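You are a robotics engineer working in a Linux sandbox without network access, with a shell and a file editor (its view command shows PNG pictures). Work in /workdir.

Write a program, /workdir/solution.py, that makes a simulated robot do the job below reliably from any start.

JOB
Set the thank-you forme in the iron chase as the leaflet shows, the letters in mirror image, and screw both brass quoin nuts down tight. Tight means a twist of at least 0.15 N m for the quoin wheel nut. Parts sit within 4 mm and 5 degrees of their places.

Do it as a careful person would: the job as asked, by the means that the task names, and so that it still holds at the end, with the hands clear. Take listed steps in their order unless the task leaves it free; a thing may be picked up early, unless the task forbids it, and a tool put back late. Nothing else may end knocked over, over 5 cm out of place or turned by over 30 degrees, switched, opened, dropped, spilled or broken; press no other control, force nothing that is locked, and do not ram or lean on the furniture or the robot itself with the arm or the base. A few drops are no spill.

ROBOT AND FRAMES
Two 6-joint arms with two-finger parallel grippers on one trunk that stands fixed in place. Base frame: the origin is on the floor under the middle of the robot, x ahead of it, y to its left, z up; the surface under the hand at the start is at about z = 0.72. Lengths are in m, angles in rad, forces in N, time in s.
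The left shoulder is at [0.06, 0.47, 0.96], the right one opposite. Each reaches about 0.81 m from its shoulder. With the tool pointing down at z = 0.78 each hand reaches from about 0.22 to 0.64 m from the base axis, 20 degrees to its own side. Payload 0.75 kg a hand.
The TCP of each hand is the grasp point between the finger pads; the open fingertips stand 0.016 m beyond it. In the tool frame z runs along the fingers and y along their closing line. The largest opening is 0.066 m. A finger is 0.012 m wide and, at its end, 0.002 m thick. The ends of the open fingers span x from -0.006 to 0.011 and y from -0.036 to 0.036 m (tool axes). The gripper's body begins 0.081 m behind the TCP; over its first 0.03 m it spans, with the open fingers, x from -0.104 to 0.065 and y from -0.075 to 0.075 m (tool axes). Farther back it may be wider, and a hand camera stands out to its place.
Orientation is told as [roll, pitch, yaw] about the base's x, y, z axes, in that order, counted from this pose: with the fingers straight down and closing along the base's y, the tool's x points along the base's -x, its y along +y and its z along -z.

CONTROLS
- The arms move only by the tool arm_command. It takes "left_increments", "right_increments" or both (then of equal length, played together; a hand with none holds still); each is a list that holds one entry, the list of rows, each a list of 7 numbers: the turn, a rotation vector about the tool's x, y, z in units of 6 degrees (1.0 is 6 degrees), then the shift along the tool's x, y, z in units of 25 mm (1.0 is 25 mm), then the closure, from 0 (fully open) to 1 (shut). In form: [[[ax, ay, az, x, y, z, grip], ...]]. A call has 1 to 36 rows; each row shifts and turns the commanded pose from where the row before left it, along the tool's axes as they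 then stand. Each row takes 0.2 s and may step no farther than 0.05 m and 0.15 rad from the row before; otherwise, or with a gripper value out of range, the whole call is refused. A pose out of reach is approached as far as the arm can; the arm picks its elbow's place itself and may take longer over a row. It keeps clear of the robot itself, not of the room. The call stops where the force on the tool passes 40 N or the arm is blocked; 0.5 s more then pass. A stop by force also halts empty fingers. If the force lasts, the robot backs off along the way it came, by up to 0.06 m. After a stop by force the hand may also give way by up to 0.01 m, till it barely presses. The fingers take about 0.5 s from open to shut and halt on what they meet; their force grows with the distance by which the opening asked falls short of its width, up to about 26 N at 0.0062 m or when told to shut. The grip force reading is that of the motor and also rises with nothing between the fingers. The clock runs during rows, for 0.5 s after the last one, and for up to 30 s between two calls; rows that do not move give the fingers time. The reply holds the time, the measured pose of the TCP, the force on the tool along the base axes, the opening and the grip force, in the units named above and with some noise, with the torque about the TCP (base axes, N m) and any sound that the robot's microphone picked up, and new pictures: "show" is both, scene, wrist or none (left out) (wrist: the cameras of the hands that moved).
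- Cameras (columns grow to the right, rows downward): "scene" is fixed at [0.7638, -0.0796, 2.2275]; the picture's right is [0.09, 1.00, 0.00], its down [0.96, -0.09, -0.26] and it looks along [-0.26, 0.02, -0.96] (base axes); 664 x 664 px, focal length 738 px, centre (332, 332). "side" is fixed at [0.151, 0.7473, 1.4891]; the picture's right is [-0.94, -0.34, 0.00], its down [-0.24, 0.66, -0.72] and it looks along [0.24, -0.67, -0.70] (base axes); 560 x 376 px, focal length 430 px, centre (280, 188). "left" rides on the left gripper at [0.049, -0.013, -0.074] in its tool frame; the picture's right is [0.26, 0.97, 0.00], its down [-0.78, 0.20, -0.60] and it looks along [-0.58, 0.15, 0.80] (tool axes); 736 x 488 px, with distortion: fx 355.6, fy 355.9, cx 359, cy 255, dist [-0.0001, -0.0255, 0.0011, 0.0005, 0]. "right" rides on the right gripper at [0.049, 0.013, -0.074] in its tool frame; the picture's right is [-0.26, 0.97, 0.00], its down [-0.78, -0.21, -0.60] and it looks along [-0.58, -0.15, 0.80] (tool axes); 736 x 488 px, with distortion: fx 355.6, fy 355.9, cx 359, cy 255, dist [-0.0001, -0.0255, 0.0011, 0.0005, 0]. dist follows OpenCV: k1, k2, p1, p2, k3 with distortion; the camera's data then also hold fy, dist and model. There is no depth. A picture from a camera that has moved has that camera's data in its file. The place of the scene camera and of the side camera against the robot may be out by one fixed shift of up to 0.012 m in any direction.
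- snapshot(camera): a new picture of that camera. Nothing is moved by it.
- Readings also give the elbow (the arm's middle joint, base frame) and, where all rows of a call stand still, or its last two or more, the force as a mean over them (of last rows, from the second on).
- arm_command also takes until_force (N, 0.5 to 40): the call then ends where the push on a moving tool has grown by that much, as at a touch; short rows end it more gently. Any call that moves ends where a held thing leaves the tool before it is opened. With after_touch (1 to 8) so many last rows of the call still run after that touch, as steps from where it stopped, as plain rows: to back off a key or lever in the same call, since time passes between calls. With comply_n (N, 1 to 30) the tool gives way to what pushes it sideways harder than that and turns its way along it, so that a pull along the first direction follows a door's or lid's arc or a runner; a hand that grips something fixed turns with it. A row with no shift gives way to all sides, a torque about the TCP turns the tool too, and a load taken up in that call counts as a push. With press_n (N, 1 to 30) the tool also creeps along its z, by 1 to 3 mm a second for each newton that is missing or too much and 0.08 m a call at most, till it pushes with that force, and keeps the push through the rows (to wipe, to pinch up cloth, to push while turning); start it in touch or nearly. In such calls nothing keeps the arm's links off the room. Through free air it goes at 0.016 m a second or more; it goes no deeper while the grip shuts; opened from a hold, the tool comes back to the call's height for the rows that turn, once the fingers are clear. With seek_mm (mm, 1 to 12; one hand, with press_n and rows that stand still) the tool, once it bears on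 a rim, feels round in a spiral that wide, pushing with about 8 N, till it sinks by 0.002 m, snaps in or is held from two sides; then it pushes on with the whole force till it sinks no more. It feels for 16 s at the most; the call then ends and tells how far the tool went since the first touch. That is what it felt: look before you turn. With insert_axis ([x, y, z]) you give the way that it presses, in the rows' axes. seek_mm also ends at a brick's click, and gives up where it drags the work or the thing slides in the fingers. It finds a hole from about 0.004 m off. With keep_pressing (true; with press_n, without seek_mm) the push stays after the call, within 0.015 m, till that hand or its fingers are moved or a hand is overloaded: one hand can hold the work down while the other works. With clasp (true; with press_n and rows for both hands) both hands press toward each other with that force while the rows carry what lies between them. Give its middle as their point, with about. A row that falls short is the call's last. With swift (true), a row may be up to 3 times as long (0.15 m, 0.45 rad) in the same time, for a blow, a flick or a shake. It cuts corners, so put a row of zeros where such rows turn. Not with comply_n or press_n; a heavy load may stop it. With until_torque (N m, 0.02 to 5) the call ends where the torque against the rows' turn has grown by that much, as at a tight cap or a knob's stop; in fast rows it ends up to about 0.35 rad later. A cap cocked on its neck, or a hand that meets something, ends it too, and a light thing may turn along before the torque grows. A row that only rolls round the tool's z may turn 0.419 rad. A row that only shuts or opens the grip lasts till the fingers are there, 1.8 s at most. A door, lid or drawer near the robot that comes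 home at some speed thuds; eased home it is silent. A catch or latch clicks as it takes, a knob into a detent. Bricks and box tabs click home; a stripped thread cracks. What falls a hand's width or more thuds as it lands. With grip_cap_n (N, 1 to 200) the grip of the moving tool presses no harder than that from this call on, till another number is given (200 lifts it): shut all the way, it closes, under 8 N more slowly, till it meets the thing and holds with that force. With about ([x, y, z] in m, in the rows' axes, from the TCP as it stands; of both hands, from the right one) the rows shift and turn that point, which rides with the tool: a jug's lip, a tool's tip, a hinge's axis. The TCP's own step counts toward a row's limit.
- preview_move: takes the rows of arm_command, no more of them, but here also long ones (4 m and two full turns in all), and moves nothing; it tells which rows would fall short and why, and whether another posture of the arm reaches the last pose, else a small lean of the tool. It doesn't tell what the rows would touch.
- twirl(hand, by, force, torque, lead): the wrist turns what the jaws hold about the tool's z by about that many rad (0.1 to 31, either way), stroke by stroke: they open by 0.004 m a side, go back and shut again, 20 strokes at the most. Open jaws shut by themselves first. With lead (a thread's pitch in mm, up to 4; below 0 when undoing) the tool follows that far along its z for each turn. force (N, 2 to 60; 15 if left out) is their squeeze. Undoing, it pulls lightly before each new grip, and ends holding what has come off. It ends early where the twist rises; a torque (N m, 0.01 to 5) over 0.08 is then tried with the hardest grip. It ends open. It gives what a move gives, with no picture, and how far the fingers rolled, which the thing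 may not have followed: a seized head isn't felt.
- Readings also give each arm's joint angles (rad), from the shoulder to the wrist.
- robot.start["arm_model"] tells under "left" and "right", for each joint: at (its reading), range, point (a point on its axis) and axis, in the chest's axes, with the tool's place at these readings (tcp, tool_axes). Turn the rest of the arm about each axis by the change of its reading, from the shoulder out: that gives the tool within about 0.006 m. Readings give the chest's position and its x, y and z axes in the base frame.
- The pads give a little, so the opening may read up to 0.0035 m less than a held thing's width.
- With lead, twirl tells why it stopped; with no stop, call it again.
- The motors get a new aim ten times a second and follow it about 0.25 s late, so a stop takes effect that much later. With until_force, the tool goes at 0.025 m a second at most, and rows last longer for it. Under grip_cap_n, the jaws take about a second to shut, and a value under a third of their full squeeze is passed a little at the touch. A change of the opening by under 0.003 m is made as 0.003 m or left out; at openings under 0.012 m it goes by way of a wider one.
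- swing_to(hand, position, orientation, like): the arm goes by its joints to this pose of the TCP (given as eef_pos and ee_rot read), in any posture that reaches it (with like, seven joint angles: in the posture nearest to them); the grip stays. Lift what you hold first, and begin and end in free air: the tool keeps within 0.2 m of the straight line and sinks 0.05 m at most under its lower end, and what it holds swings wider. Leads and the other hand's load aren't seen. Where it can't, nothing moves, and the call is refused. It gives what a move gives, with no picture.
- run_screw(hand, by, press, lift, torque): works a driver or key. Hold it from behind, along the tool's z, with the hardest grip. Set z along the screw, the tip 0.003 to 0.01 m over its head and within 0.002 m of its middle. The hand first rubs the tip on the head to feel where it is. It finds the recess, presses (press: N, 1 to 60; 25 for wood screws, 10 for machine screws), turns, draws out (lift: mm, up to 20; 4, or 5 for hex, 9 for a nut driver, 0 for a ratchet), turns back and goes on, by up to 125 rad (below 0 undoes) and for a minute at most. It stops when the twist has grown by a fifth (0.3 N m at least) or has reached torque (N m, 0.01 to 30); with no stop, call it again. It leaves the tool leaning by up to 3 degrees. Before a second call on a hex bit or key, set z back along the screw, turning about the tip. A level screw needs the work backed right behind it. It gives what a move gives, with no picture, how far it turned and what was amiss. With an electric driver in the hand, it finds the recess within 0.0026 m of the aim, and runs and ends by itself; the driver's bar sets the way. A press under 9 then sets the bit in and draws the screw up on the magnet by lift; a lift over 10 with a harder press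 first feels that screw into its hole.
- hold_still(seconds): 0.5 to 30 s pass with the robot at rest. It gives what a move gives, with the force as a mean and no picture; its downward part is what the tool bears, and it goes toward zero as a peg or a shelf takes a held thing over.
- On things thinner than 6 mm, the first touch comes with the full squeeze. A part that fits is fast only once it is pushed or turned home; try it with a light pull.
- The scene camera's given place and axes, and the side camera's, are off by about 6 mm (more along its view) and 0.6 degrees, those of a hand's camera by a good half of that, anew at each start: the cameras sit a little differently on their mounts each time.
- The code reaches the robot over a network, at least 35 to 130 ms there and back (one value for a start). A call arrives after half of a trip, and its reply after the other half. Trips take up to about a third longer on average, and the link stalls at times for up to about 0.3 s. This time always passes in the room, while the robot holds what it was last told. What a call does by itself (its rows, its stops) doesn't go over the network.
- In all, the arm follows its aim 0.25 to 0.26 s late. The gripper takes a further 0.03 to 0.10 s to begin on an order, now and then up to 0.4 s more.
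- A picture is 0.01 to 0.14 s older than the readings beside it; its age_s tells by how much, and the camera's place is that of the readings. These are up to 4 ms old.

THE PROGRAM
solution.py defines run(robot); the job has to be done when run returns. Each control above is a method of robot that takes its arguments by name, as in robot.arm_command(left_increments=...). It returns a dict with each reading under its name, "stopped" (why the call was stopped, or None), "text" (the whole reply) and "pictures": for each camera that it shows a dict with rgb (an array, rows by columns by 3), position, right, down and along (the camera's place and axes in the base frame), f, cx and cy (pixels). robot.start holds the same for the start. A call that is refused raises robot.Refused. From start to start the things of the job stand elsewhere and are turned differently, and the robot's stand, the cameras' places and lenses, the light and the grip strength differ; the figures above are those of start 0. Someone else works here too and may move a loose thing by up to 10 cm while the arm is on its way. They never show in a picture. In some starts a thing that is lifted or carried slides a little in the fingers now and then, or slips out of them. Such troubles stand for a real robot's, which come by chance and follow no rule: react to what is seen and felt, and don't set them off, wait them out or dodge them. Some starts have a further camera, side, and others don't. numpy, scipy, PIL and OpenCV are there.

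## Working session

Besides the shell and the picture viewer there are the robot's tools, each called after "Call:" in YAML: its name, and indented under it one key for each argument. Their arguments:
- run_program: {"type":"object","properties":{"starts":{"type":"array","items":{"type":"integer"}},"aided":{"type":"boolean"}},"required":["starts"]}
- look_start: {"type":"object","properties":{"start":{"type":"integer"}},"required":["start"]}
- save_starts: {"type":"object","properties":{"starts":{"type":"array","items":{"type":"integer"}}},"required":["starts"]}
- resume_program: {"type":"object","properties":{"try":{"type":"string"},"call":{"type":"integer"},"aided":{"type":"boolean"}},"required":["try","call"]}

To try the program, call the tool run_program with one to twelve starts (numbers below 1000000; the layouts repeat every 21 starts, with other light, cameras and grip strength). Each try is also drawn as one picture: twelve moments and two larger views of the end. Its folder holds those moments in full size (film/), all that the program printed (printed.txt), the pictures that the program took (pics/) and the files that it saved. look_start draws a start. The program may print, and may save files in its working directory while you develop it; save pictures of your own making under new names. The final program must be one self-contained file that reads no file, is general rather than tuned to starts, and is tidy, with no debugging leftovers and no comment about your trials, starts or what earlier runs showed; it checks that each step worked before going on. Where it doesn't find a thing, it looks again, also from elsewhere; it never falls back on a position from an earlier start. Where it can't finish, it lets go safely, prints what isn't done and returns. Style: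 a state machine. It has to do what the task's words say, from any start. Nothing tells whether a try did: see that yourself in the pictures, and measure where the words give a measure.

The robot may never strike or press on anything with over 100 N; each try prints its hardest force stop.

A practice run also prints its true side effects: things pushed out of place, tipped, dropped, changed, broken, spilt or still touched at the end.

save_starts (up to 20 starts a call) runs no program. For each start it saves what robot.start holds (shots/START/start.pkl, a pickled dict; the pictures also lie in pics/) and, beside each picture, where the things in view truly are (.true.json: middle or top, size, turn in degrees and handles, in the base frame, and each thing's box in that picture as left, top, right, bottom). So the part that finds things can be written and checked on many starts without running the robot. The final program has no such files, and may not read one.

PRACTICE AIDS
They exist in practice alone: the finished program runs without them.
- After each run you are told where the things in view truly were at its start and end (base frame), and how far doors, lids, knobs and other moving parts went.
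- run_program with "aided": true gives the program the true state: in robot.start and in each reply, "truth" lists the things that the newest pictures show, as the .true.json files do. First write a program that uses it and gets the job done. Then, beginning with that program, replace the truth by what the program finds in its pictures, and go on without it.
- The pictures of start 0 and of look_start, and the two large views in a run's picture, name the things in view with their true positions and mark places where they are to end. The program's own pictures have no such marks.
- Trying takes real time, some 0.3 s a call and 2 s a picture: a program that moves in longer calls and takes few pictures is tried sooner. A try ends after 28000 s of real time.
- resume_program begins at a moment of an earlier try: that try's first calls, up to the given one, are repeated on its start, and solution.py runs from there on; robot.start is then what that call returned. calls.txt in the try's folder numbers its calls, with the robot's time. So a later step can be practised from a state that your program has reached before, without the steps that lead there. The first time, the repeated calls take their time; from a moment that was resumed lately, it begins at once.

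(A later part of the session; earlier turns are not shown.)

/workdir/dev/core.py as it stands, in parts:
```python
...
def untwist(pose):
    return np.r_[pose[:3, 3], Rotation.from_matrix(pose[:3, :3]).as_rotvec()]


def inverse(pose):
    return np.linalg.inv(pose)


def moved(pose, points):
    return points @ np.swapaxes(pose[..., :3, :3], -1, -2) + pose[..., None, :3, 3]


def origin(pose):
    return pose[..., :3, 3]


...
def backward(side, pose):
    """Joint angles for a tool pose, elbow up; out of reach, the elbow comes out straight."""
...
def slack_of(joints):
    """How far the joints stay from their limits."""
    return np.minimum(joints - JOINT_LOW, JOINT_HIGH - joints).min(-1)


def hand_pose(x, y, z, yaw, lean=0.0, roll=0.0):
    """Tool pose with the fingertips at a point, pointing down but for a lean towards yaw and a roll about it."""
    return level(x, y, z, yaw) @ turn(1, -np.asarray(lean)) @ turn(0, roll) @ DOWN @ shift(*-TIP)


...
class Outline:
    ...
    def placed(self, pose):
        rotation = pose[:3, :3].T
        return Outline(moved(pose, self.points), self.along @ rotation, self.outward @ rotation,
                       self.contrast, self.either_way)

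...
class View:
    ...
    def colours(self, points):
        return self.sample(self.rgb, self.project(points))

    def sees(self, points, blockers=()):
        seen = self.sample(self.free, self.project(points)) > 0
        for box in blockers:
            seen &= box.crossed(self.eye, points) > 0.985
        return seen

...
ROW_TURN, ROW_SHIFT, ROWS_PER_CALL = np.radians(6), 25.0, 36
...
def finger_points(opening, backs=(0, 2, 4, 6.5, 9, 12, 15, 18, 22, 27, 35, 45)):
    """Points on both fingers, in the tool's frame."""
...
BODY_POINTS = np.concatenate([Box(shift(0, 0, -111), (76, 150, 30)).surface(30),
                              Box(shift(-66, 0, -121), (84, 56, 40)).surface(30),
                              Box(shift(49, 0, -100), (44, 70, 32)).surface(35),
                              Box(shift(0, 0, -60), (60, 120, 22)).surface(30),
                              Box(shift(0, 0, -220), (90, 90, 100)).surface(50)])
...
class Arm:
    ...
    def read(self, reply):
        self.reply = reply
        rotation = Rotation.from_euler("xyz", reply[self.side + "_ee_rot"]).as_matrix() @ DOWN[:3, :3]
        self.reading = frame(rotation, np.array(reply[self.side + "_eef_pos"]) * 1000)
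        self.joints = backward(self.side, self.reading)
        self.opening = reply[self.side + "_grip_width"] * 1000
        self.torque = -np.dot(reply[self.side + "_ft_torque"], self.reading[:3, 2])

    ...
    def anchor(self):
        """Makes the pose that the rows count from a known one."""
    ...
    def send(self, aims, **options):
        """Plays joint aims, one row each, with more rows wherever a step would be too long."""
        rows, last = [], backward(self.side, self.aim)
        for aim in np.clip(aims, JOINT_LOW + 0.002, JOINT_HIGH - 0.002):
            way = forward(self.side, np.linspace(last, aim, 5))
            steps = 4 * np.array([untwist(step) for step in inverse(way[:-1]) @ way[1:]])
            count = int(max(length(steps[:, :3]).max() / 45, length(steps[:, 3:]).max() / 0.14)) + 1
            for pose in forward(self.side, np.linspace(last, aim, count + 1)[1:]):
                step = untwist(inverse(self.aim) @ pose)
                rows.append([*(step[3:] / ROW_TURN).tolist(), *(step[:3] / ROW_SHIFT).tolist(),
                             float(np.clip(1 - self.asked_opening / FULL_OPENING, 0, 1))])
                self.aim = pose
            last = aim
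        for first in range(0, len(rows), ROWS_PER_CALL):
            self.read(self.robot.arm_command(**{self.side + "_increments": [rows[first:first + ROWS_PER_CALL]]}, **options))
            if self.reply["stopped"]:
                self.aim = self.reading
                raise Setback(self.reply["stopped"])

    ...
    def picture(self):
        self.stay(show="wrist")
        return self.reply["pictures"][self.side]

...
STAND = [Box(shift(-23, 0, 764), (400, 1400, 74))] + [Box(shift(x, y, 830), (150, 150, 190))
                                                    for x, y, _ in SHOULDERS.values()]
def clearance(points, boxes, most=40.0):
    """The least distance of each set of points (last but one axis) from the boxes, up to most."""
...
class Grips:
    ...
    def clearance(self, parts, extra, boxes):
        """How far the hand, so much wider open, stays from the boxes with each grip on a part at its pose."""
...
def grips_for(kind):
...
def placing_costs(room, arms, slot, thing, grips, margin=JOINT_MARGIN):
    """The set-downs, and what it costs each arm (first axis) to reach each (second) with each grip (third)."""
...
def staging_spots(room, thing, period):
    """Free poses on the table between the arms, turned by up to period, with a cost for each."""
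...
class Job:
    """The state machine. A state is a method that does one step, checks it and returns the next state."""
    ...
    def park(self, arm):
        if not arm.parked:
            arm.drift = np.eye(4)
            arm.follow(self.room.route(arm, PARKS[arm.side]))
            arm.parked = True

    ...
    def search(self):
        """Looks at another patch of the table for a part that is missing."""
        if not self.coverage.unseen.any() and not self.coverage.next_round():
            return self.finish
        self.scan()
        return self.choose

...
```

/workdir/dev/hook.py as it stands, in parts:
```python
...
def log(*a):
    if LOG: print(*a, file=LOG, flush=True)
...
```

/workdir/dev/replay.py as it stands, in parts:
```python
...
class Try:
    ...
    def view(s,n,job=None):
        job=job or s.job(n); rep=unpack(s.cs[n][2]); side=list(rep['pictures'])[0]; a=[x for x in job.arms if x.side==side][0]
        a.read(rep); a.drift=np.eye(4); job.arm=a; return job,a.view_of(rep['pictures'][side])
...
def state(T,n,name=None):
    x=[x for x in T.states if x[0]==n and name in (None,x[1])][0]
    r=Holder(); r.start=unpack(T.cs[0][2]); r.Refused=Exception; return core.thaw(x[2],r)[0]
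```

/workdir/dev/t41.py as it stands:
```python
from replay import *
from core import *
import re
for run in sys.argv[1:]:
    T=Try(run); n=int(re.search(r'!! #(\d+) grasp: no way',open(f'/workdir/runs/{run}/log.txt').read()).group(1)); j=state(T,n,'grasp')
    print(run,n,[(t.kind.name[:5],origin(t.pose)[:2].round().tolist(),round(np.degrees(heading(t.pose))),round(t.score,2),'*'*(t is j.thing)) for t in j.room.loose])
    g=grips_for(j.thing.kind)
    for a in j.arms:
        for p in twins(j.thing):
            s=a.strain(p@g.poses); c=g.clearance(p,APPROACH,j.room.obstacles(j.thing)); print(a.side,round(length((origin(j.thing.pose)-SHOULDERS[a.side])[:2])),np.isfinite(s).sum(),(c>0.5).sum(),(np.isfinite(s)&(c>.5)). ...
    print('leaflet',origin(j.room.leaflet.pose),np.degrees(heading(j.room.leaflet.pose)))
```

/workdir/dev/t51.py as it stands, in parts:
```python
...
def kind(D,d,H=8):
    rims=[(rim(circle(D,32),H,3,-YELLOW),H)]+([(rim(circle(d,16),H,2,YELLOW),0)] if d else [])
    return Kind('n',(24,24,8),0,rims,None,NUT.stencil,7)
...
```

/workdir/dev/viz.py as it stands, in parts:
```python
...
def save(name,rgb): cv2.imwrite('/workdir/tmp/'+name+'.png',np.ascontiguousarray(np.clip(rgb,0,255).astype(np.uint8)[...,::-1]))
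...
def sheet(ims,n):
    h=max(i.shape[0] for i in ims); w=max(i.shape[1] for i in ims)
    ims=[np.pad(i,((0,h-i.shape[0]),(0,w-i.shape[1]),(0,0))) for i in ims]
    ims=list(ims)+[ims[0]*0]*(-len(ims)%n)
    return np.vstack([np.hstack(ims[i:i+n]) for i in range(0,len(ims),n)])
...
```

View /workdir/tmp/a.png

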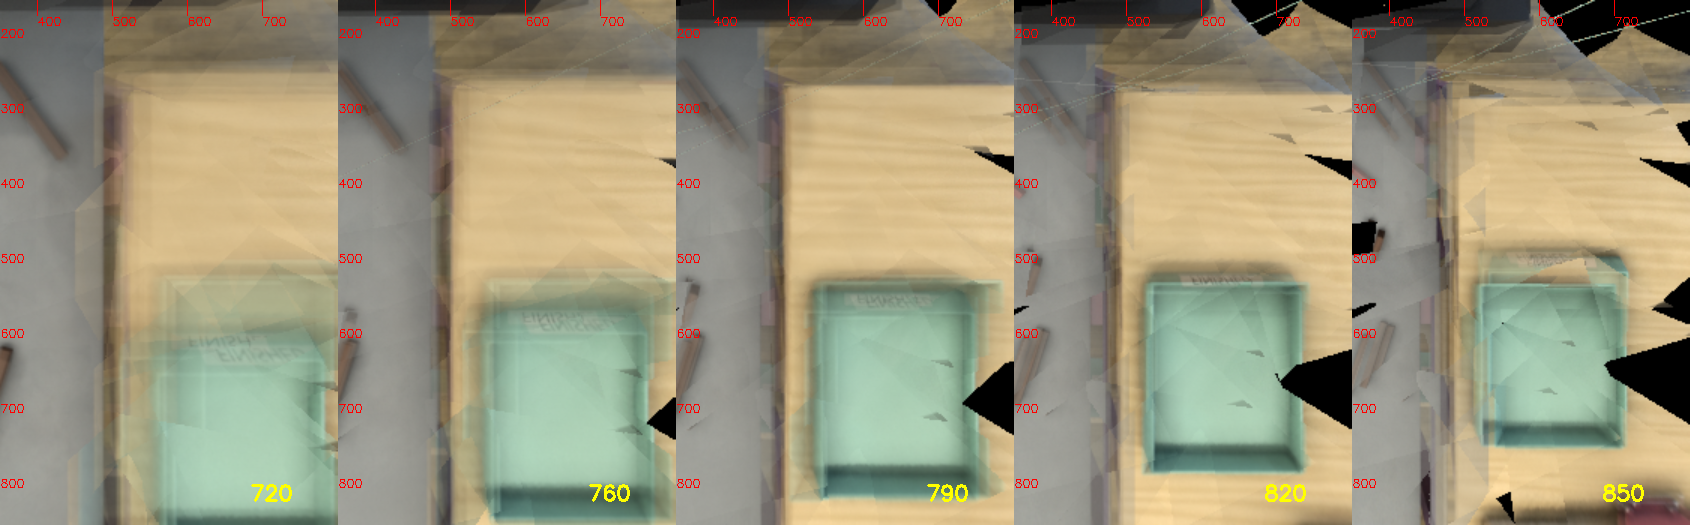

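```bash
cd /workdir/dev; cat > t70.py <<'E'
from replay import *
from core import *
run=sys.argv[1]; T=Try(run); sign=float(sys.argv[2]); V=[]
first=min(x[0] for x in T.states if x[1]=='survey')
for n,(nm,a,r) in enumerate(T.cs):
    if n>first and isinstance(r,dict) and r.get('pictures') and nm=='arm_command':
        side=list(r['pictures'])[0]; y=r[side+'_eef_pos'][1]*1000
        if y*sign>380 and len(V)<9 and r[side+'_eef_pos'][2]>.86: V.append(T.view(n)[1])
x,y=np.meshgrid(np.arange(150,850,2.),np.arange(400,850,2.)*sign,indexing='ij'); ims=[]
for z in (720,750,780,810,840):
    P=np.stack([x,y,x*0+z],-1); acc=0; w=0; sq=0
    for v in V:
        s=v.sees(P.reshape(-1,3)).reshape(x.shape)[...,None]; c=v.colours(P); acc=acc+c*s; w=w+s
    im=np.clip(acc/np.maximum(w,1)*1.0,0,255).astype(np.uint8); im=cv2.resize(im,None,fx=1.5,fy=1.5)
    for yy in range(400,850,100): cv2.line(im,(int((yy-400)*.75),0),(int((yy-400)*.75),15),(255,0,0)); cv2.putText(im,str(yy),(int((yy-400)*.75),25),0,.4,(255,0,0))
    for xx in range(200,850,100): cv2.putText(im,str(xx),(0,int((xx-150)*.75)),0,.4,(255,0,0))
    cv2.putText(im,str(z),(250,500),0,.7,(255,255,0),2); ims.append(im)
viz.save(sys.argv[3],viz.sheet(ims,5))
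E
python t70.py 018_start7 1 a; python t70.py 018_start4 1 b; python t70.py 018_start16 -1 c; python -c "
import cv2,numpy as np
cv2.imwrite('/workdir/tmp/a.png',np.vstack([cv2.imread('/workdir/tmp/%s.png'%k) for k in 'abc']))"
```

```text
(no output)
```

View /workdir/tmp/a.png

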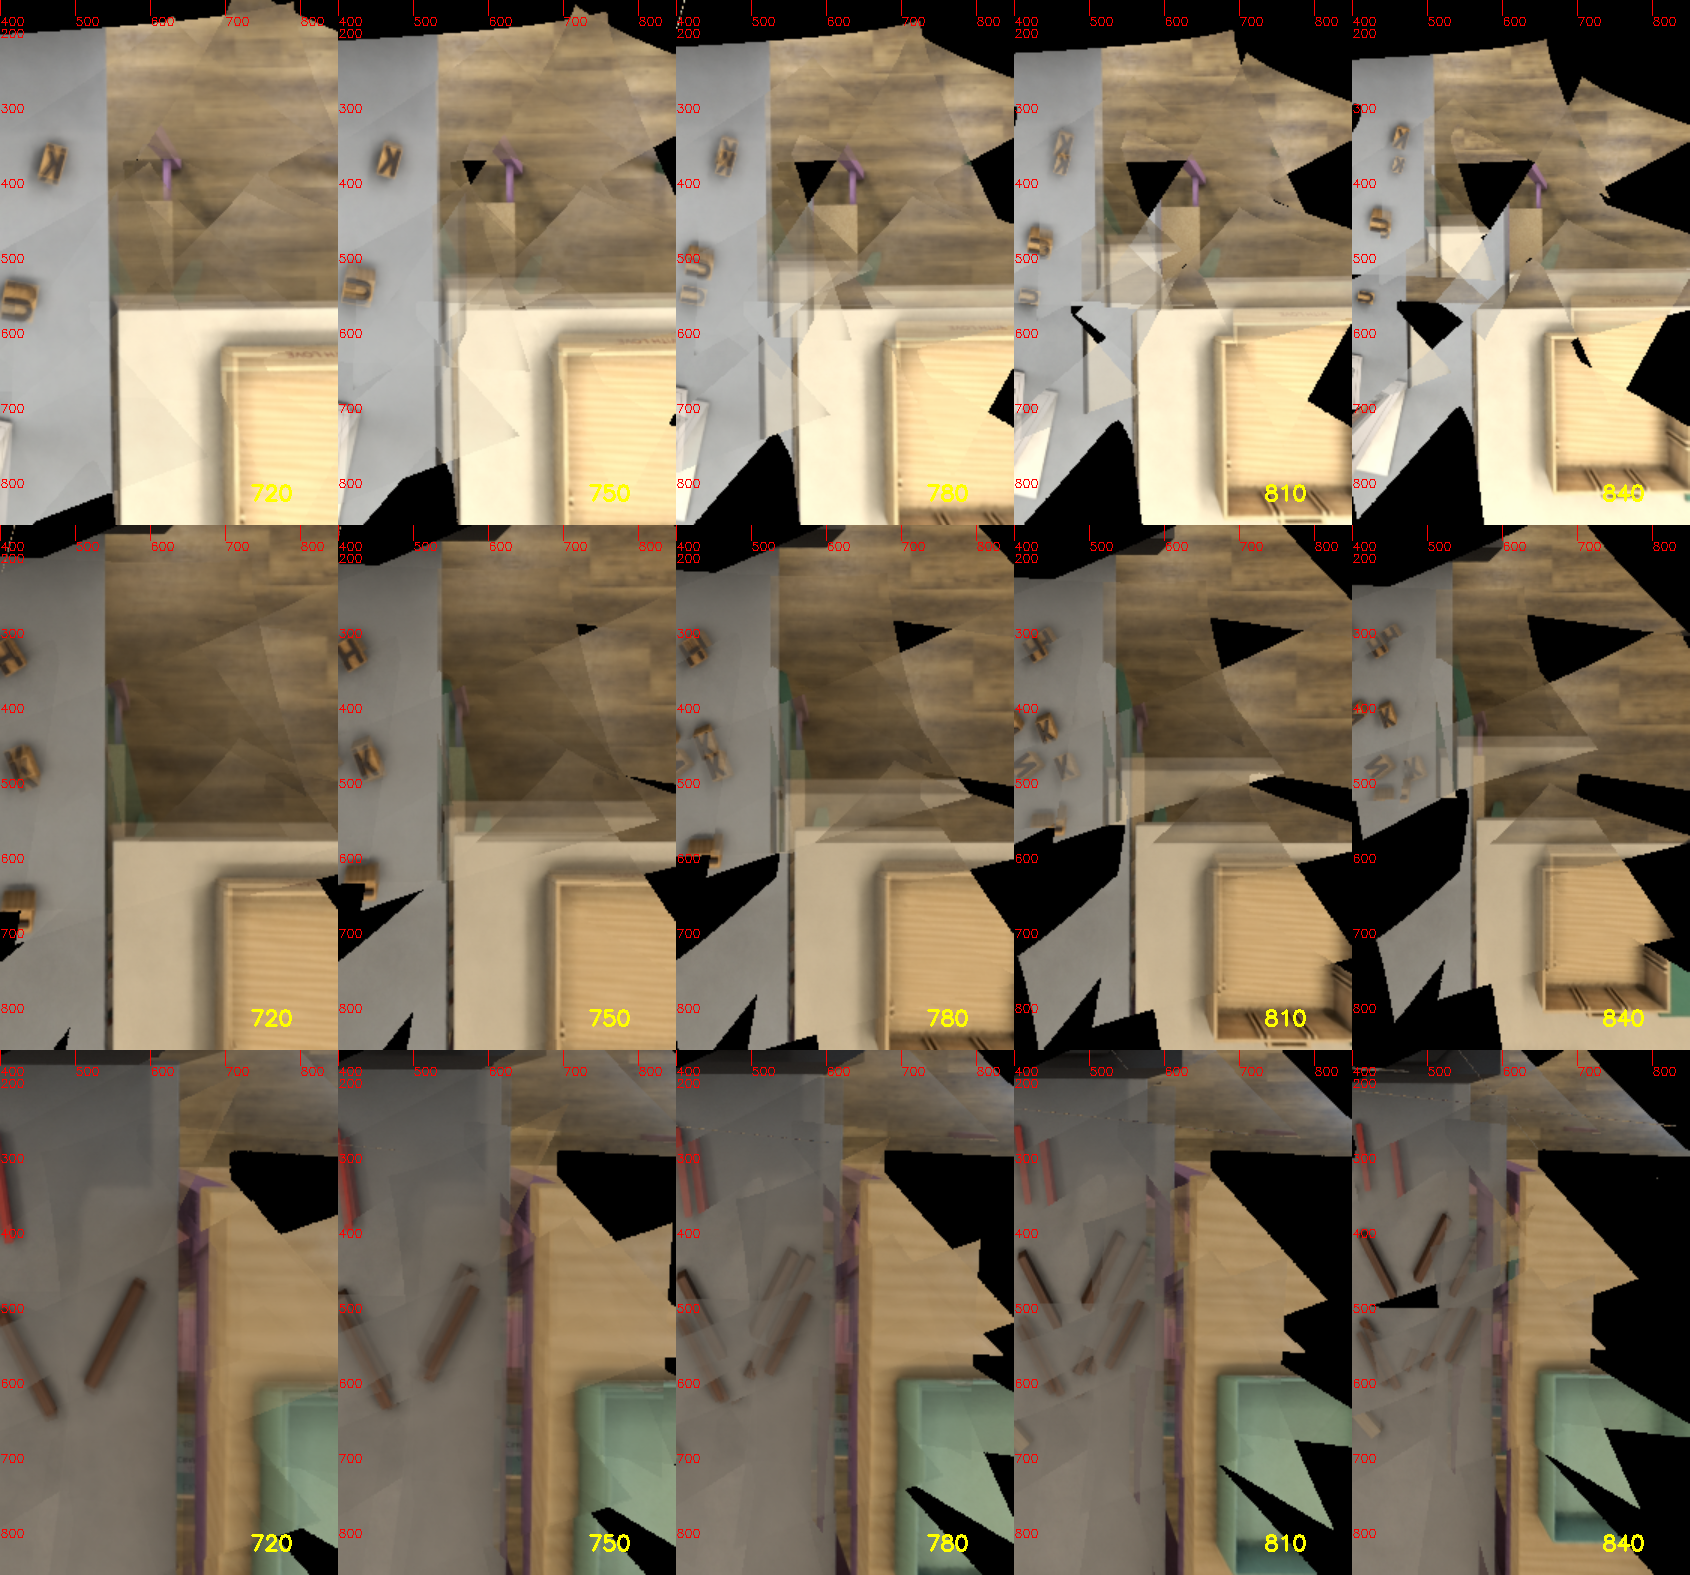

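```bash
cd /workdir/runs; grep -H '^!!' 018_*/log.txt | grep -v "to do" | sed 's/\/log.txt:!!//; s/018_//' | cut -c1-110 | awk '{k=$1" "$3" "$4" "$5" "$6" "$7" "$8; if(k==p){c++} else {if(p)print l" x"c; l=$0;c=1}; p=k} END{print l" x"c}'; cd ../dev; python t41.py 018_start17
```

```text
start0 #109 carry: stopped in row 13 (right hand): the held thing left the tool; the commanded pose is now the x1
start0 #111 recover: the narrow furniture is not where it was x1
start0 #123 grasp: the part does not show under the hand x1
start1 #105 grasp: the part does not show under the hand x1
start12 #205 grasp: the part does not show under the hand x1
start12 #214 inspect: the K is not where it was x1
start14 #792 set_down: stopped in row 1 (right hand): the force on the tool passed its limit at 40 N (the read x1
start14 #794 recover: the narrow furniture is not where it was x1
start14 #911 grasp: stopped in row 2 (right hand): the force on the tool passed its limit at 40 N (the reading x1
start14 #926 grasp: the quoin is not where it was x1
start14 #944 grasp: stopped in row 5 (right hand): the held thing left the tool; the commanded pose is now the x1
start14 #946 recover: the quoin is not where it was x1
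start14 #1011 grasp: the nut is not where it was x1
start14 #1036 start_nut: stopped in row 20 (left hand): the held thing left the tool; the commanded pose is no x1
start14 #1038 recover: the nut is not where it was x1
start16 #145 nudge: the narrow furniture is not where it was x1
start16 #159 grasp: the fingers do not get down beside the part x1
start16 #169 grasp: stopped in row 23 (right hand): the force on the tool passed its limit at 58 N (the readin x1
start16 #181 grasp: the fingers do not get down beside the part x6
start17 #381 grasp: no way to take it x9
start3 #604 grasp: the part does not show under the hand x2
start3 #641 inspect: the Y is not where it was x7
start4 #834 grasp: the quoin is not where it was x4
start4 #918 grasp: no way to take it x6
start5 #192 stage: something lies on the spot x2
start5 #756 grasp: the part does not show under the hand x1
start8 #663 grasp: the part does not show under the hand x1
start8 #683 stage: something lies on the spot x1
018_start17 381 [('T', [466.0, 174.0], 86, np.float64(0.82), '*'), ('E', [395.0, 306.0], -3, np.float64(0.48), ''), ('nut', [312.0, 289.0], 0, np.float64(0.82), ''), ('O', [523.0, 369.0], 93, np.float64(0.81), ''), ('nut', [530.0, 450.0], 0, np.float64(0.73), ''), ('U', [293.0, -25.0], 160, np.float64(0.7), ''), ('heart', [303.0, 90.0], -9, np.float64(0.6), ''), ('narro', [580.0, -492.0], 33, np.float64(0.81), ''), ('regle', [630.0, -389.0], 14, np.float64(0.66), ''), ('quoin', [508.0, -323.0], 88, np.float64(0.79), ''), ('quoin', [703.0, -242.0], -68, np.float64(0.95), ''), ('Y', [274.0, 456.0], -143, np.float64(0.76), ''), ('L', [544.0, 113.0], 2, np.float64(0.67), ''), ('heart', [316.0, 171.0], -154, np.float64(0.81), ''), ('wide ', [363.0, -306.0], 23, np.float64(0.63), '')]
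left 502 96 105 94
right 761 0 105 0
leaflet [741.   95.1 664.3] -15.469860468532229
```

```bash
cd /workdir/dev; cat > full.py <<'E'
import re,sys
n=0
for l in open(f'/workdir/runs/{sys.argv[1]}/log.txt'):
    m=re.search(r'#(\d+)',l)
    if m: n=int(m.group(1))
    l=re.sub(r' doubt \[.*?\]| cpu\d+','',re.sub(r'\s+',' ',l.strip())).replace('[ ','[').replace(' ]',']')
    if int(sys.argv[2])<=n<=int(sys.argv[3]) and not re.search(r't\d+ (choose|next_slot)',l): print(l[:200])
E
python full.py 018_start4 820 912
```

```text
#821 near narrow furniture sh 1.00 n 49 moved [0.1 0.1 -0. 0. 0. -0.1] true-fit [0.3 -0.8] z0.5 0.2d
#821 near narrow furniture sh 1.00 n 49 moved [0.3 0. -0. 0. 0. -0.2] true-fit [0.4 -0.6] z0.0 0.2d
#821 near wide furniture sh 1.00 n 41 moved [-0.4 -0.2 -0. 0. -0. -0.2] true-fit [0.8 -0.8] z0.7 0.1d
#821 near wide furniture sh 1.00 n 41 moved [-0. -0. -0. 0. -0. -0.1] true-fit [1.1 -0.6] z0.0 0.1d
#821 near K sh 0.97 n 84 moved [0.3 -0. -0. 0. 0. 0.] true-fit [0.2 -0.2] z0.1 -0.2d
#821 near K sh 0.97 n 84 moved [0.4 0.1 -0. -0. 0. 0.1] true-fit [0.3 -0.2] z0.0 -0.1d
#821 near N sh 0.89 n 91 moved [0.2 -0.4 0. 0. -0. -0.1] true-fit [0.2 -0.3] z-0.1 0.1d
#821 near N sh 0.89 n 91 moved [0.4 -0.3 0. 0. -0. -0.1] true-fit [0.2 -0.3] z-0.0 0.1d
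#821 near A sh 0.92 n 70 moved [-0.3 0.7 0. -0. -0. 0.1] true-fit [0.5 -0.2] z0.2 0.1d
#821 near A sh 0.92 n 70 moved [0.1 -0.4 -0. -0. -0. -0.1] true-fit [0.5 -0.2] z0.0 0.1d
#821 near H sh 0.97 n 93 moved [0.2 0.1 -0.1 0. 0. 0.] true-fit [0.3 -0.6] z0.8 -0.1d
#821 near H sh 0.97 n 93 moved [0.2 -0. -0.1 0. 0. 0.1] true-fit [0.4 -0.6] z0.1 -0.1d
#821 near T sh 1.00 n 35 moved [-0.1 -0.2 -0. -0. 0. 0.3] true-fit [0.4 -0.4] z0.2 -0.2d
#821 near T sh 1.00 n 35 moved [0.2 0.3 -0. -0. 0. 0.2] true-fit [0.4 -0.4] z0.0 -0.2d
#821 near reglet sh 0.96 n 52 moved [0.3 2.8 -0. -0. 0. -0.1] true-fit [3.4 -0.9] z0.0 0.1d
#821 near reglet sh 0.96 n 52 moved [0.3 2.8 -0. -0. 0. -0.1] true-fit [3.4 -0.9] z0.0 0.1d
#821 near heart sh 1.00 n 40 moved [0. -0.2 -0. -0. 0. -0.4] true-fit [0.3 -0.6] z0.2 0.1d
#821 near heart sh 1.00 n 40 moved [0.4 -0.1 -0. -0. 0. 0.2] true-fit [0.3 -0.5] z0.0 -0.2d
#821 near U sh 1.00 n 84 moved [0.3 0.1 -0. -0. 0. 0.3] true-fit [0.2 -0.2] z0.4 -0.3d
#821 near U sh 1.00 n 84 moved [0.4 0.1 -0. -0. 0. 0.3] true-fit [0.2 -0.2] z0.0 -0.3d
#821 near O sh 1.00 n 88 moved [0. 0.8 -0.1 -0. 0. 0.3] true-fit [0.3 -0.3] z0.4 -0.1d
#821 near O sh 1.00 n 88 moved [0.3 0.1 -0.1 -0. 0. 0.1] true-fit [0.3 -0.2] z0.1 -0.1d
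#821 near Y sh 1.00 n 63 moved [0.1 0. -0. 0. 0. 0.1] true-fit [0.3 -0.8] z0.3 -0.1d
#821 near Y sh 1.00 n 63 moved [0.3 0.2 -0. -0. 0. 0.1] true-fit [0.3 -0.8] z0.0 -0.1d
#821 near heart sh 1.00 n 40 moved [-0.5 0.1 -0. 0. 0. -0.3] true-fit [0.4 -0.9] z0.2 0.4d
#821 near heart sh 1.00 n 40 moved [0.2 0.3 -0. 0. 0. -0.1] true-fit [0.4 -0.9] z0.0 0.1d
#821 near wide furniture sh 1.00 n 63 moved [0.4 0.1 -0. -0. 0. -0.1] true-fit [0.7 -1.1] z0.7 -0.0d
#821 near wide furniture sh 1.00 n 63 moved [0.5 -0.5 -0.1 -0. 0. 0.] true-fit [0.6 -1.1] z0.1 -0.0d
#821 near narrow furniture sh 1.00 n 32 moved [0.2 -3.2 0. 0. -0. 0.1] true-fit [-0. -1.1] z0.2 0.2d
#821 near narrow furniture sh 1.00 n 32 moved [0.7 0.6 -0. 0. 0. -0.2] true-fit [-0.1 -1.2] z0.0 0.2d
#821 t1744 nudge reglet
align [-0.4 -0.1 -0.]
#823 near reglet sh 0.96 n 52 moved [0. 0.2 -0. 0. 0. -0.] true-fit [3.6 -0.9] z0.1 0.1d
push axis 0 gaps [3.1 -0.3] NONE
#823 t1747 inspect quoin
#827 spot quo:0.99
#827 t1760 grasp quoin
plan right tilt 25 tip [1.9 0. 8.6] w 26 skew 17 34 staged 439.0 -280.0 720.0 -0.0d
#830 near quoin sh 1.00 n 101 moved [-1. -0.3 -0.2 -0. 0. -0.]
settle 2.0 -> 2.0 in 0
#832 contact miss [1.1 2.2 2.3] F [2.8 1.5 2.] tq -0.05 op 54.5 q3 0.75
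#833 contact miss [0.8 1.7 1.8] F [-10.3 -4. 5.3] tq -0.06 op 54.5 q3 0.75
settle 1.9 -> 1.9 in 0
!! #834 grasp: the quoin is not where it was
#834 t1773 recover quoin
#837 t1777 inspect quoin
#840 spot quo:0.75
#840 t1783 grasp quoin
plan right tilt 0 tip [0. 0. 6.5] w 26 gap [0. 0.] 404.5 -61.2 734.5 90.0d
#843 near quoin sh 1.00 n 122 moved [-0.5 0.2 0.1 -0. 0. -0.1] true-fit [-1.1 0.1] z-0.1 -0.4d
settle 2.0 -> 2.0 in 0
#845 contact miss [-0.4 0.1 -0.7] F [0.1 0. 4.5] tq -0.05 op 38.0 q3 2.47
settle 0.8 -> 0.8 in 0
#847 in hand sh 1.00 n 107 [0. 0. 0.1 -0. 0.1 -0.] open 25.5 true-fit [-1.1 -0.1] z-0.2 -0.4d
#849 in hand sh 0.93 n 100 [-0. 0. 0.1 -0. 0. -0.] open 25.5 true-fit [-1.7 0.] z-0.5 -0.2d
#849 t1797 carry quoin
delivery gap [0. 0.] 404.5 -61.2 735.8 90.0d
#851 t1802 seat_quoin quoin
#852 in hand sh 0.95 n 102 [0. 0. 0.1 0. 0.1 -0.] open 25.5 true-fit [0. -0.4] z-1.5 0.2d
align [0. 0. 0.]
settle 4.3 -> 1.4 in 2
#856 contact miss [-1.4 -0.8 -2.] F [-0.3 0.9 1.8] tq 0.03 op 25.5 q3 1.18
#856 t1808 sink_quoin quoin
#857 contact miss [-1.4 -0.9 -1.8] F [1.3 1.8 -8.7] tq 0.07 op 25.5 q3 1.17
#858 contact miss [0.5 -0. -0.4] F [0.6 0.8 2.4] tq -0.02 op 25.5 q3 1.18
#859 in hand sh 0.98 n 104 [-0.1 0. 0.1 -0. 0.2 -0.] open 25.5 true-fit [0.2 0.2] z-0.3 -0.1d
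align [0. 0. 0.]
#861 t1815 check_quoin quoin
align [-0.1 0.2 0.3]
#863 near quoin sh 1.00 n 108 moved [-0.5 -0.6 0.2 -0. -0. -0.2] true-fit [-0. -0.3] z-0.2 0.2d
#863 t1818 search quoin
#866 spot quo:0.82
#866 t1824 inspect quoin
#869 spot quo:1.00
#869 t1831 grasp quoin
plan right tilt 38 tip [3.1 0. 9.6] w 26 skew 17 34 staged 423.0 -280.0 720.0 -0.0d
#872 near quoin sh 0.86 n 91 moved [-0.9 -0.2 -0.2 -0. 0. -0.]
settle 1.7 -> 1.7 in 0
#874 contact miss [1.4 1.1 1.4] F [-13.3 -6.5 5.3] tq -0.04 op 55.1 q3 0.85
settle 2.3 -> 0.3 in 1
!! #876 grasp: the quoin is not where it was
#876 t1844 recover quoin
#879 t1849 search quoin
#882 spot quo:0.84
#882 t1853 inspect quoin
#885 spot quo:0.99
#885 t1861 grasp quoin
plan right tilt 38 tip [-3.1 0. 9.6] w 26 skew 17 34 staged 263.0 -240.0 720.0 90.0d
#889 near quoin sh 1.00 n 144 moved [0. 0. -0.1 -0. 0. -0.]
settle 2.6 -> 1.1 in 1
#892 contact miss [2.4 0.9 3.6] F [-8.5 -3.6 4.7] tq -0.08 op 54.8 q3 0.81
#893 contact miss [0.5 1. 1.5] F [-8.9 -3.3 6.2] tq 0.15 op 54.5 q3 0.81
settle 1.1 -> 1.1 in 0
!! #894 grasp: the quoin is not where it was
#894 t1880 recover quoin
#897 t1884 search quoin
#900 spot quo:0.84
#900 t1894 inspect quoin
#903 spot quo:1.00
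#903 t1902 grasp quoin
plan right tilt 44 tip [-20.1 0. 10.] w 26 skew 17 34 staged 279.0 -200.0 720.0 135.0d
#906 near quoin sh 0.84 n 87 moved [-1.2 -0.4 -0.2 -0. 0. -0.1]
settle 1.6 -> 1.6 in 0
#908 contact miss [0.6 0. 0.5] F [-12.7 -6.2 4.8] tq 0.08 op 54.8 q3 0.89
settle 0.8 -> 0.8 in 0
!! #909 grasp: the quoin is not where it was
#909 t1916 recover quoin
#912 t1921 search quoin
```

```bash
cd /workdir/dev; export OMP_NUM_THREADS=1 OPENBLAS_NUM_THREADS=1; python - <<'E'
from replay import *
from core import *
T=Try('018_start4')
for n in (833,834,835,875,876,877,893,894,895,908,909,910):
    r=T.cs[n][2]; print(n,T.cs[n][0],'open',r['right_grip_width']*1000,'gf',r['right_gripper_force'],np.array(r['right_eef_pos'])*1000,r['right_contact_force'])
T=Try('018_start17'); j=state(T,381,'grasp'); room,arms,slot,thing=j.room,j.arms,j.slot,j.thing
grips=grips_for(thing.kind)
poses,placing=placing_costs(room,arms,slot,thing,grips); print(len(poses),np.isfinite(placing).sum((1,2)))
spots,c=staging_spots(room,thing,thing.kind.period); print(len(spots))
print([(s.kind.name,origin(inverse(room.chase)@t.pose)[:2]) for s,t in room.placed.items()], origin(room.chase))
E
python full.py 018_start17 366 390
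```

```text
833 arm_command open 54.5 gf 0.2 [ 704.9 -274.5  745.7] [-10.3, -4.0, 5.3]
834 arm_command open 0.0 gf 20.9 [ 705.2 -275.8  743.5] [-7.4, -3.7, 2.9]
835 arm_command open 4.1000000000000005 gf 0.0 [ 705.4 -276.3  743.5] [7.7, 3.7, -0.9]
875 arm_command open 54.800000000000004 gf 0.1 [ 721.  -268.   744.8] [11.9, 5.5, -3.2]
876 arm_command open 0.0 gf 20.0 [ 722.1 -268.1  749.8] [9.7, 4.6, -0.1]
877 arm_command open 4.1000000000000005 gf 0.0 [ 722.1 -268.1  749.8] [0.6, 0.9, -0.6]
893 arm_command open 54.5 gf 0.0 [ 727.8 -261.3  741.5] [-8.9, -3.3, 6.2]
894 arm_command open 0.0 gf 19.7 [ 728.1 -263.1  740.5] [-1.1, 0.3, 2.7]
895 arm_command open 4.1000000000000005 gf 0.0 [ 728.3 -264.3  740.1] [-0.9, -1.1, 1.3]
908 arm_command open 54.800000000000004 gf 0.1 [ 727.  -239.2  745.3] [-12.7, -6.2, 4.8]
909 arm_command open 0.0 gf 19.9 [ 728.9 -243.1  745.1] [-10.7, -6.1, 4.3]
910 arm_command open 4.1000000000000005 gf 0.0 [ 728.7 -243.5  744.6] [-7.2, -4.5, 1.4]
89 [  0 337]
3290
[('narrow furniture', array([14.5, 94.5])), ('wide furniture', array([75.4, 14.9])), ('K', array([40.7, 72.8])), ('N', array([41. , 44.1])), ('A', array([40.9, 12.9])), ('H', array([ 40.8, -18. ]))] [475.3 -76.5 726. ]
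#366 contact miss [0.1 -2.7 0.4] F [12.2 11.4 -5.8] tq 0.05 op 0.0 q3 1.11
#367 t802 nudge H
align [0.1 -0.1 0.5]
#369 near H sh 0.39 n 37 moved [8.4 0.5 -0.1 -0. -0. -2.9]
#369 near H sh 0.94 n 90 moved [0.4 0. -0.2 0. 0. -0.5] true-fit [4.5 1.9] z0.4 0.5d
push axis 1 gaps [-0.6 3.1] right tilt 7 open 16 stroke 14.1
settle 0.5 -> 0.5 in 0
#372 contact miss [-2.4 -1.8 -2.] F [-12. -8.2 3.2] tq 0.05 op 16.0 q3 1.03
#373 contact miss [2.4 -6.3 -1.4] F [-13.5 -12.6 2.9] tq 0.00 op 16.0 q3 0.95
#374 contact miss [-1. -0.5 -0.2] F [15.3 10.4 -5.] tq 0.03 op 16.0 q3 1.01
#375 t818 nudge H
align [0. 0.2 0.3]
#377 near H sh 1.00 n 96 moved [-0.5 3. -0.3 0. -0. 0.] true-fit [5. 1.9] z0.7 0.5d
#377 near H sh 1.00 n 96 moved [-0.5 -0.1 -0.3 0. -0. 0.] true-fit [5. 1.9] z0.7 0.5d
#377 t820 inspect T
#381 spot T:0.82 E:0.48
#381 t830 grasp T
!! #381 grasp: no way to take it
#381 t830 recover T
#384 t842 inspect T
#387 spot T:0.82 E:0.50
#387 t844 grasp T
!! #387 grasp: no way to take it
#387 t844 recover T
#390 t856 review T
align [0.4 1. 0.4]
```

```bash
cd /workdir/runs; grep -n -A7 'plan .*skew' 018_start{0,1,3,5,7,8,12,14,15,16,17}/log.txt | sed 's/ doubt.*//; s/018_//; s/log.txt//; s/  */ /g' | cut -c1-150 | head -60; cd ../dev; python full.py 018_start14 783 796; python full.py 018_start14 903 948
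```

```text
start3/:39: plan right tilt 0 tip [0. 0. 5.] w 16 skew 0 17 staged 279.0 -80.0 720.0 45.0d
start3/-40- #105 near narrow furniture sh 1.00 n 89 moved [ 1.2 -0.4 -0. -0. -0. -0. ]
start3/-41- settle 1.3 -> 1.3 in 0
start3/-42- #107 contact miss [-0.6 0.5 0.9] F [-0.2 -0.7 3.6] tq 0.01 op 36.0 q3 2.47
start3/-43- settle 1.2 -> 1.2 in 0
start3/-44- #109 in hand sh 0.96 n 55 [ 0.7 -0.1 -0.1 -0.1 -0.1 1.1] open 15.1 true-fit [ 2.4 -0.8] z0.1 0.0d
start3/-45- #111 in hand sh 0.97 n 56 [ 0. -0.2 -0.9 -0.1 -0.8 0.1] open 15.1 true-fit [ 3. -1.6] z1.6 0.3d
start3/-46-#111 t259 cpu68 carry narrow furniture
--
start3/:98: plan left tilt 25 tip [49.3 0. 5. ] w 27 skew 6 0 staged 263.0 80.0 720.0 45.0d
start3/-99- #170 near wide furniture sh 1.00 n 114 moved [-1. -0.2 -0.5 0. -0. 0.1]
start3/-100- settle 1.3 -> 1.3 in 0
start3/-101- #172 contact miss [-0.3 -0.1 0.3] F [ 0.7 -3.1 3.5] tq 0.04 op 38.9 q3 0.76
start3/-102- settle 0.5 -> 0.5 in 0
start3/-103- #174 in hand sh 0.87 n 75 [-0.4 -0.5 -0.4 -0. 0.2 -0.4] open 26.7 true-fit [ 4.4 -1. ] z0.5 -0.5d
start3/-104- #176 in hand sh 0.91 n 80 [ 0.1 0.2 -0.4 -0. -0.1 0.1] open 26.7 true-fit [ 4.5 -1.4] z0.5 -0.4d
start3/-105-#176 t406 cpu90 carry wide furniture
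--
start3/:549: plan left tilt 44 tip [-3.9 0. 8. ] w 28 skew 11 17 staged 263.0 100.0 720.0 90.0d
start3/-550- >> #615 left hand out of reach, approached as far as the arm can: row 29 (row 29: the arm would meet the robot's body; short by 0.02 m an
start3/-551- #617 near Y sh 0.00 n 0 moved [ 0. -0. 0. -0. 0. 0.]
start3/-552-!! #617 grasp: the part does not show under the hand
start3/-553-#617 t1327 cpu189 recover Y
start3/-554-#620 t1330 cpu189 choose Y
start3/-555-#620 t1330 cpu189 review Y
start3/-556- align [-0. -0.3 0. ]
--
start5/:109: plan right tilt 6 tip [-25.2 -0. 5. ] w 27 skew 6 0 staged 231.0 -20.0 720.0 157.5d
start5/-110- #178 near wide furniture sh 1.00 n 75 moved [ 1.2 0.1 -0.3 -0. -0. -0.2]
start5/-111- settle 5.4 -> 1.2 in 1
start5/-112- #181 contact miss [2.8 0.8 3. ] F [-2.7 -1. 2.5] tq -0.05 op 38.9 q3 0.66
start5/-113- #182 contact miss [ 0.5 0.1 -0.5] F [-17.8 -5.9 2.8] tq 0.03 op 38.9 q3 0.65
start5/-114- settle 2.1 -> 0.7 in 1
start5/-115- #185 in hand sh 0.91 n 52 [ 0.2 0.4 -0.7 0.1 -0.1 -0.6] open 26.3 true-fit [-1.4 -2.6] z1.2 0.1d
start5/-116- #187 in hand sh 0.93 n 53 [ 0.1 -0. -0.5 -0. -0.1 0.1] open 26.3 true-fit [-0.7 -1.8] z1.3 -0.2d
--
start7/:516: plan left tilt 32 tip [-2.5 0. 8. ] w 28 skew 0 -17 staged 247.0 20.0 720.0 -0.0d
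start7/-517- #609 near Y sh 0.98 n 62 moved [-0.7 -0.3 -0.1 0. -0. -0.1]
start7/-518- settle 2.5 -> 1.7 in 1
start7/-519- #612 contact miss [-1.2 0.1 0.6] F [-3.4 3.6 4.2] tq -0.02 op 48.9 q3 2.34
start7/-520- settle 1.3 -> 1.3 in 0
start7/-521- #614 in hand sh 0.82 n 75 [ 3.3 -0.1 0.2 -0.2 0.6 -1.4] open 27.0 true-fit [6.5 0.3] z-0.1 -0.5d
start7/-522- #616 in hand sh 0.73 n 67 [-0.1 0. 0. -0. 0.2 -0. ] open 27.0 true-fit [6.4 0.6] z0.4 -0.2d
start7/-523-#616 t1283 cpu170 carry Y
--
start8/:247: plan left tilt 32 tip [-0. -2.5 8. ] w 42 skew 11 -0 staged 263.0 60.0 720.0 -0.0d
start8/-248- #319 near H sh 0.95 n 91 moved [ 0.1 -0.2 -0.5 0. 0. 0.4]
start8/-249- settle 1.2 -> 1.2 in 0
start8/-250- #321 contact miss [ 0.6 -0.2 1.4] F [-9.2 4.6 4.1] tq 0.04 op 54.1 q3 0.75
start8/-251- settle 1.5 -> 1.5 in 0
start8/-252- #323 in hand sh 0.62 n 82 [ 0.8 -0.2 -2.7 8.1 -1. -3.4] open 42.6 true-fit [ 1.1 -5.4] z1.1 3.4d
start8/-253- #325 in hand sh 0.80 n 109 [ 0.6 0.3 -0.6 2.6 0.9 2.6] open 42.6 true-fit [ 0. -5.8] z1.1 0.1d
start8/-254-#325 t717 cpu110 carry H
--
start8/:569: plan left tilt 44 tip [3.9 0. 8. ] w 28 skew 0 34 staged 231.0 40.0 720.0 180.0d
start8/-570- >> #661 left hand out of reach, approached as far as the arm can: row 10 (row 10: the arm would meet the robot's body; short by 0.016 m a
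start8/-571- #663 near heart sh 0.00 n 0 moved [-0. -0. 0. 0. -0. -0.]
start8/-572-!! #663 grasp: the part does not show under the hand
start8/-573-#663 t1445 cpu174 recover heart
start8/-574-#666 t1449 cpu174 choose heart
#784 in hand sh 0.97 n 34 [0.1 -0.1 -0.4 -0.1 -1.5 0.3] open 15.0 true-fit [6.2 1.4] z1.2 0.4d
#784 t1621 carry narrow furniture
#787 t1631 set_down narrow furniture
#788 in hand sh 0.67 n 24 [2. -1.1 -2.7 -1.3 -1.3 0.5] open 15.0 true-fit [6.4 -0.6] z3.5 -0.0d
align [-0.3 -0.2 0.3]
settle 1.8 -> 1.2 in 1
#791 contact miss [0.6 -0.9 -0.7] F [-5.2 -6.2 6.2] tq -0.02 op 15.0 q3 1.46
>> #792 stopped in row 1 (right hand): the force on the tool passed its limit at 40 N (the readings are from after the stop); the commanded pose is now the measured one
!! #792 set_down: stopped in row 1 (right hand): the force on the tool passed its limit at 40 N (the readings are from after the stop); the commanded pose is now the measured one
#792 t1637 recover narrow furniture
!! #794 recover: the narrow furniture is not where it was
#794 t1640 recover narrow furniture
#904 spot quo:1.00
#904 t1858 grasp quoin
plan right tilt 32 tip [2.5 0. 9.1] w 26 skew 17 17 staged 439.0 -280.0 720.0 -0.0d
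#907 near quoin sh 1.00 n 114 moved [0.6 -0.2 0.1 0. 0. -0.4]
settle 1.8 -> 1.8 in 0
#909 contact miss [1.8 0.7 3.9] F [2. 1.7 2.4] tq -0.08 op 46.1 q3 0.79
#910 contact miss [0.3 0.5 0.9] F [-17.8 -4.4 5.9] tq 0.03 op 46.1 q3 0.78
settle 0.8 -> 0.8 in 0
>> #911 stopped in row 2 (right hand): the force on the tool passed its limit at 40 N (the readings are from after the stop); the commanded pose is now the measured one
!! #911 grasp: stopped in row 2 (right hand): the force on the tool passed its limit at 40 N (the readings are from after the stop); the commanded pose is now the measured one
#911 t1871 recover quoin
#914 t1876 inspect quoin
#917 spot quo:1.00
#917 t1882 grasp quoin
plan right tilt 32 tip [2.5 0. 9.1] w 26 skew 17 17 staged 311.0 -40.0 720.0 90.0d
#920 near quoin sh 0.98 n 111 moved [0.8 -0.1 0.1 0. 0. -0.1]
settle 5.1 -> 1.3 in 2
#924 contact miss [1.1 1.1 1.3] F [-9.5 -2.7 4.2] tq -0.05 op 46.1 q3 0.77
settle 2.0 -> 0.9 in 1
!! #926 grasp: the quoin is not where it was
#926 t1898 recover quoin
#929 t1901 search quoin
#932 spot quo:0.95
#932 t1907 inspect quoin
#935 spot quo:1.00
#935 t1916 grasp quoin
plan right tilt 38 tip [3.1 0. 9.6] w 26 skew 17 17 staged 439.0 -280.0 720.0 -0.0d
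#938 near quoin sh 0.88 n 100 moved [0.1 -1. 0.1 0. -0. -0.1]
settle 2.2 -> 2.2 in 0
#940 contact miss [3.2 -0.2 3.7] F [1.2 -0.1 3.] tq -0.06 op 46.1 q3 0.82
#941 contact miss [0.5 -0.8 0.6] F [8.5 1.5 4.2] tq -0.02 op 45.7 q3 0.82
settle 1.3 -> 1.3 in 0
#943 in hand sh 0.65 n 75 [2.9 -0. -4.4 -0.2 1.3 -10.5] open 27.5
>> #944 stopped in row 5 (right hand): the held thing left the tool; the commanded pose is now the measured one
!! #944 grasp: stopped in row 5 (right hand): the held thing left the tool; the commanded pose is now the measured one
#944 t1933 recover quoin
!! #946 recover: the quoin is not where it was
#946 t1935 recover quoin
```

```bash
cd /workdir/dev; cat build.py; grep -h "robot's body" ../runs/01[678]_*/log.txt | head -3; python full.py 018_start5 186 215 | cut -c1-170; cat > x4.py <<'E'
def run(robot):
    import re
    job=Job(robot); arm=job.arms[0]
    for a in job.arms:
        a.anchor(); job.park(a)
    shown=0
    for y in (470,370,150):
      for opening in (0,44):
        for name,yaw,lean,roll in [('down cam out',0,0,0),('down cam in',np.pi,0,0),('down side',np.pi/2,0,0),('camtop25',np.pi,.44,0),('camtop35',np.pi,.61,0),('camtop44',np.pi,.77,0),
                              ('camlow25',0,-.44,0),('camlow35',0,-.61,0),('camlow45',0,-.78,0),('roll25',np.pi/2,0,.44),('roll40',np.pi/2,0,.7),('rollB40',-np.pi/2,0,-.7),('diag35',-2.4,.61,0),('diag44',-2.4,.77,0),('diaglow40',.74,-.7,0),('along35',-1.57,.61,0)]:
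            xs=np.arange(290,119,-5); poses=hand_pose(xs,y,728,yaw,lean,roll); ok=slack_of(backward('left',poses))>0
            if not ok[0]: print(y,opening,name,'no reach'); continue
            rows=[]; last=arm.aim
            for p in poses:
                s=untwist(inverse(last)@p); rows.append([*(s[3:]/ROW_TURN).tolist(),*(s[:3]/ROW_SHIFT).tolist(),1-opening/66]); last=p
            try: r=robot.preview_move(left_increments=[rows])
            except robot.Refused as e: print(y,name,'refused',e); continue
            t=r['text'] if isinstance(r,dict) else str(r)
            if shown<2: print(t[:900]); shown+=1
            m=re.findall(r'rows? (\d+)',t)
            pts=[moved(p,np.concatenate([finger_points(opening),BODY_POINTS])) for p in poses]; c=clearance(np.array(pts),STAND,80)
            k=int(m[0])-1 if m else None
            print(y,opening,name,'z',poses[0,:3,2].round(1),'first short x',xs[k] if m else None,'body' if 'body' in t else '', 'my clr there %.0f'%c[k] if m else '', 'ik to',xs[ok][-1],'my zero',xs[c>0][-1],flush=True)
E
python build.py x4.py
```

```text
import glob,sys
def core(): return '\n\n'.join(open(f).read().strip('\n')+'\n' for f in sorted(glob.glob('/workdir/src/*.py')))
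if __name__=='__main__':
    s=core()
    open('/workdir/dev/core.py','w').write(s)
    if len(sys.argv)>1:
        for f in sys.argv[1:]:
            if f!='final': s+='\n\n'+open('/workdir/dev/'+f).read()
        open('/workdir/solution.py','w').write(s)
   >> #615 left hand out of reach, approached as far as the arm can: row 29 (row 29: the arm would meet the robot's body; short by 0.02 m and 0.0 rad)
   >> #661 left hand out of reach, approached as far as the arm can: row 10 (row 10: the arm would meet the robot's body; short by 0.016 m and 0.0 rad)
#187 in hand sh 0.93 n 53 [0.1 -0. -0.5 -0. -0.1 0.1] open 26.3 true-fit [-0.7 -1.8] z1.3 -0.2d
#187 t447 carry wide furniture
#189 t456 stage wide furniture
#190 in hand sh 0.21 n 12 [-0. -0. -0. 0. 0.3 -0.5] open 25.9 true-fit [3.9 -2.9] z-28.2 1.1d
#191 contact miss [5.3 9.4 19.7] F [-5.1 -9.7 25.8] tq -0.15 op 26.2 q3 1.49
#192 contact miss [5.4 9.8 20.7] F [-5.6 -10.5 25.3] tq -0.16 op 26.2 q3 1.48
!! #192 stage: something lies on the spot
#192 t461 recover wide furniture
#194 t464 carry wide furniture
delivery staged 231.0 -120.0 720.0 157.5d
#196 t469 stage wide furniture
#197 in hand sh 0.21 n 12 [0. 0.3 0.3 -0. 0.5 -1.] open 26.0 true-fit [2.8 -3.6] z-26.0 0.9d
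#198 contact miss [6.2 8. 14.4] F [-4.2 -7.6 26.3] tq -0.05 op 26.2 q3 1.90
#199 contact miss [5.9 8.5 14.9] F [-1.6 -3.6 30.3] tq -0.20 op 26.2 q3 1.90
!! #199 stage: something lies on the spot
#199 t474 recover wide furniture
#201 t477 carry wide furniture
delivery staged 263.0 -200.0 720.0 -157.5d
#203 t483 stage wide furniture
#204 in hand sh 1.00 n 54 [-0.6 -0.2 6.5 -0.9 28.3 -1.1] open 26.0 true-fit [-1.1 -1.6] z-32.9 -0.9d
#205 contact miss [2.8 -0.1 1.5] F [-1.3 -3.7 8.4] tq -0.05 op 26.2 q3 2.32
#207 t492 review wide furniture
align [0.5 0.2 -0.2]
#211 near narrow furniture sh 1.00 n 110 moved [-0.1 -1.2 -0.1 0. 0. 0.1] true-fit [0.4 -1.1] z0.7 0.2d
#211 near narrow furniture sh 1.00 n 110 moved [0.4 -0.8 -0.1 0. 0. 0.7] true-fit [0.5 -1.1] z0.1 0.2d
#211 t501 nudge narrow furniture
align [-0.1 -0.2 -0.]
#213 near narrow furniture sh 1.00 n 110 moved [-0.1 0. -0.1 0. 0. 0.] true-fit [0.5 -1.2] z0.8 0.2d
push axis 1 gaps [-0.2 1.7] left tilt 7 open 56 stroke 10.7
settle 2.8 -> 1.6 in 1
```

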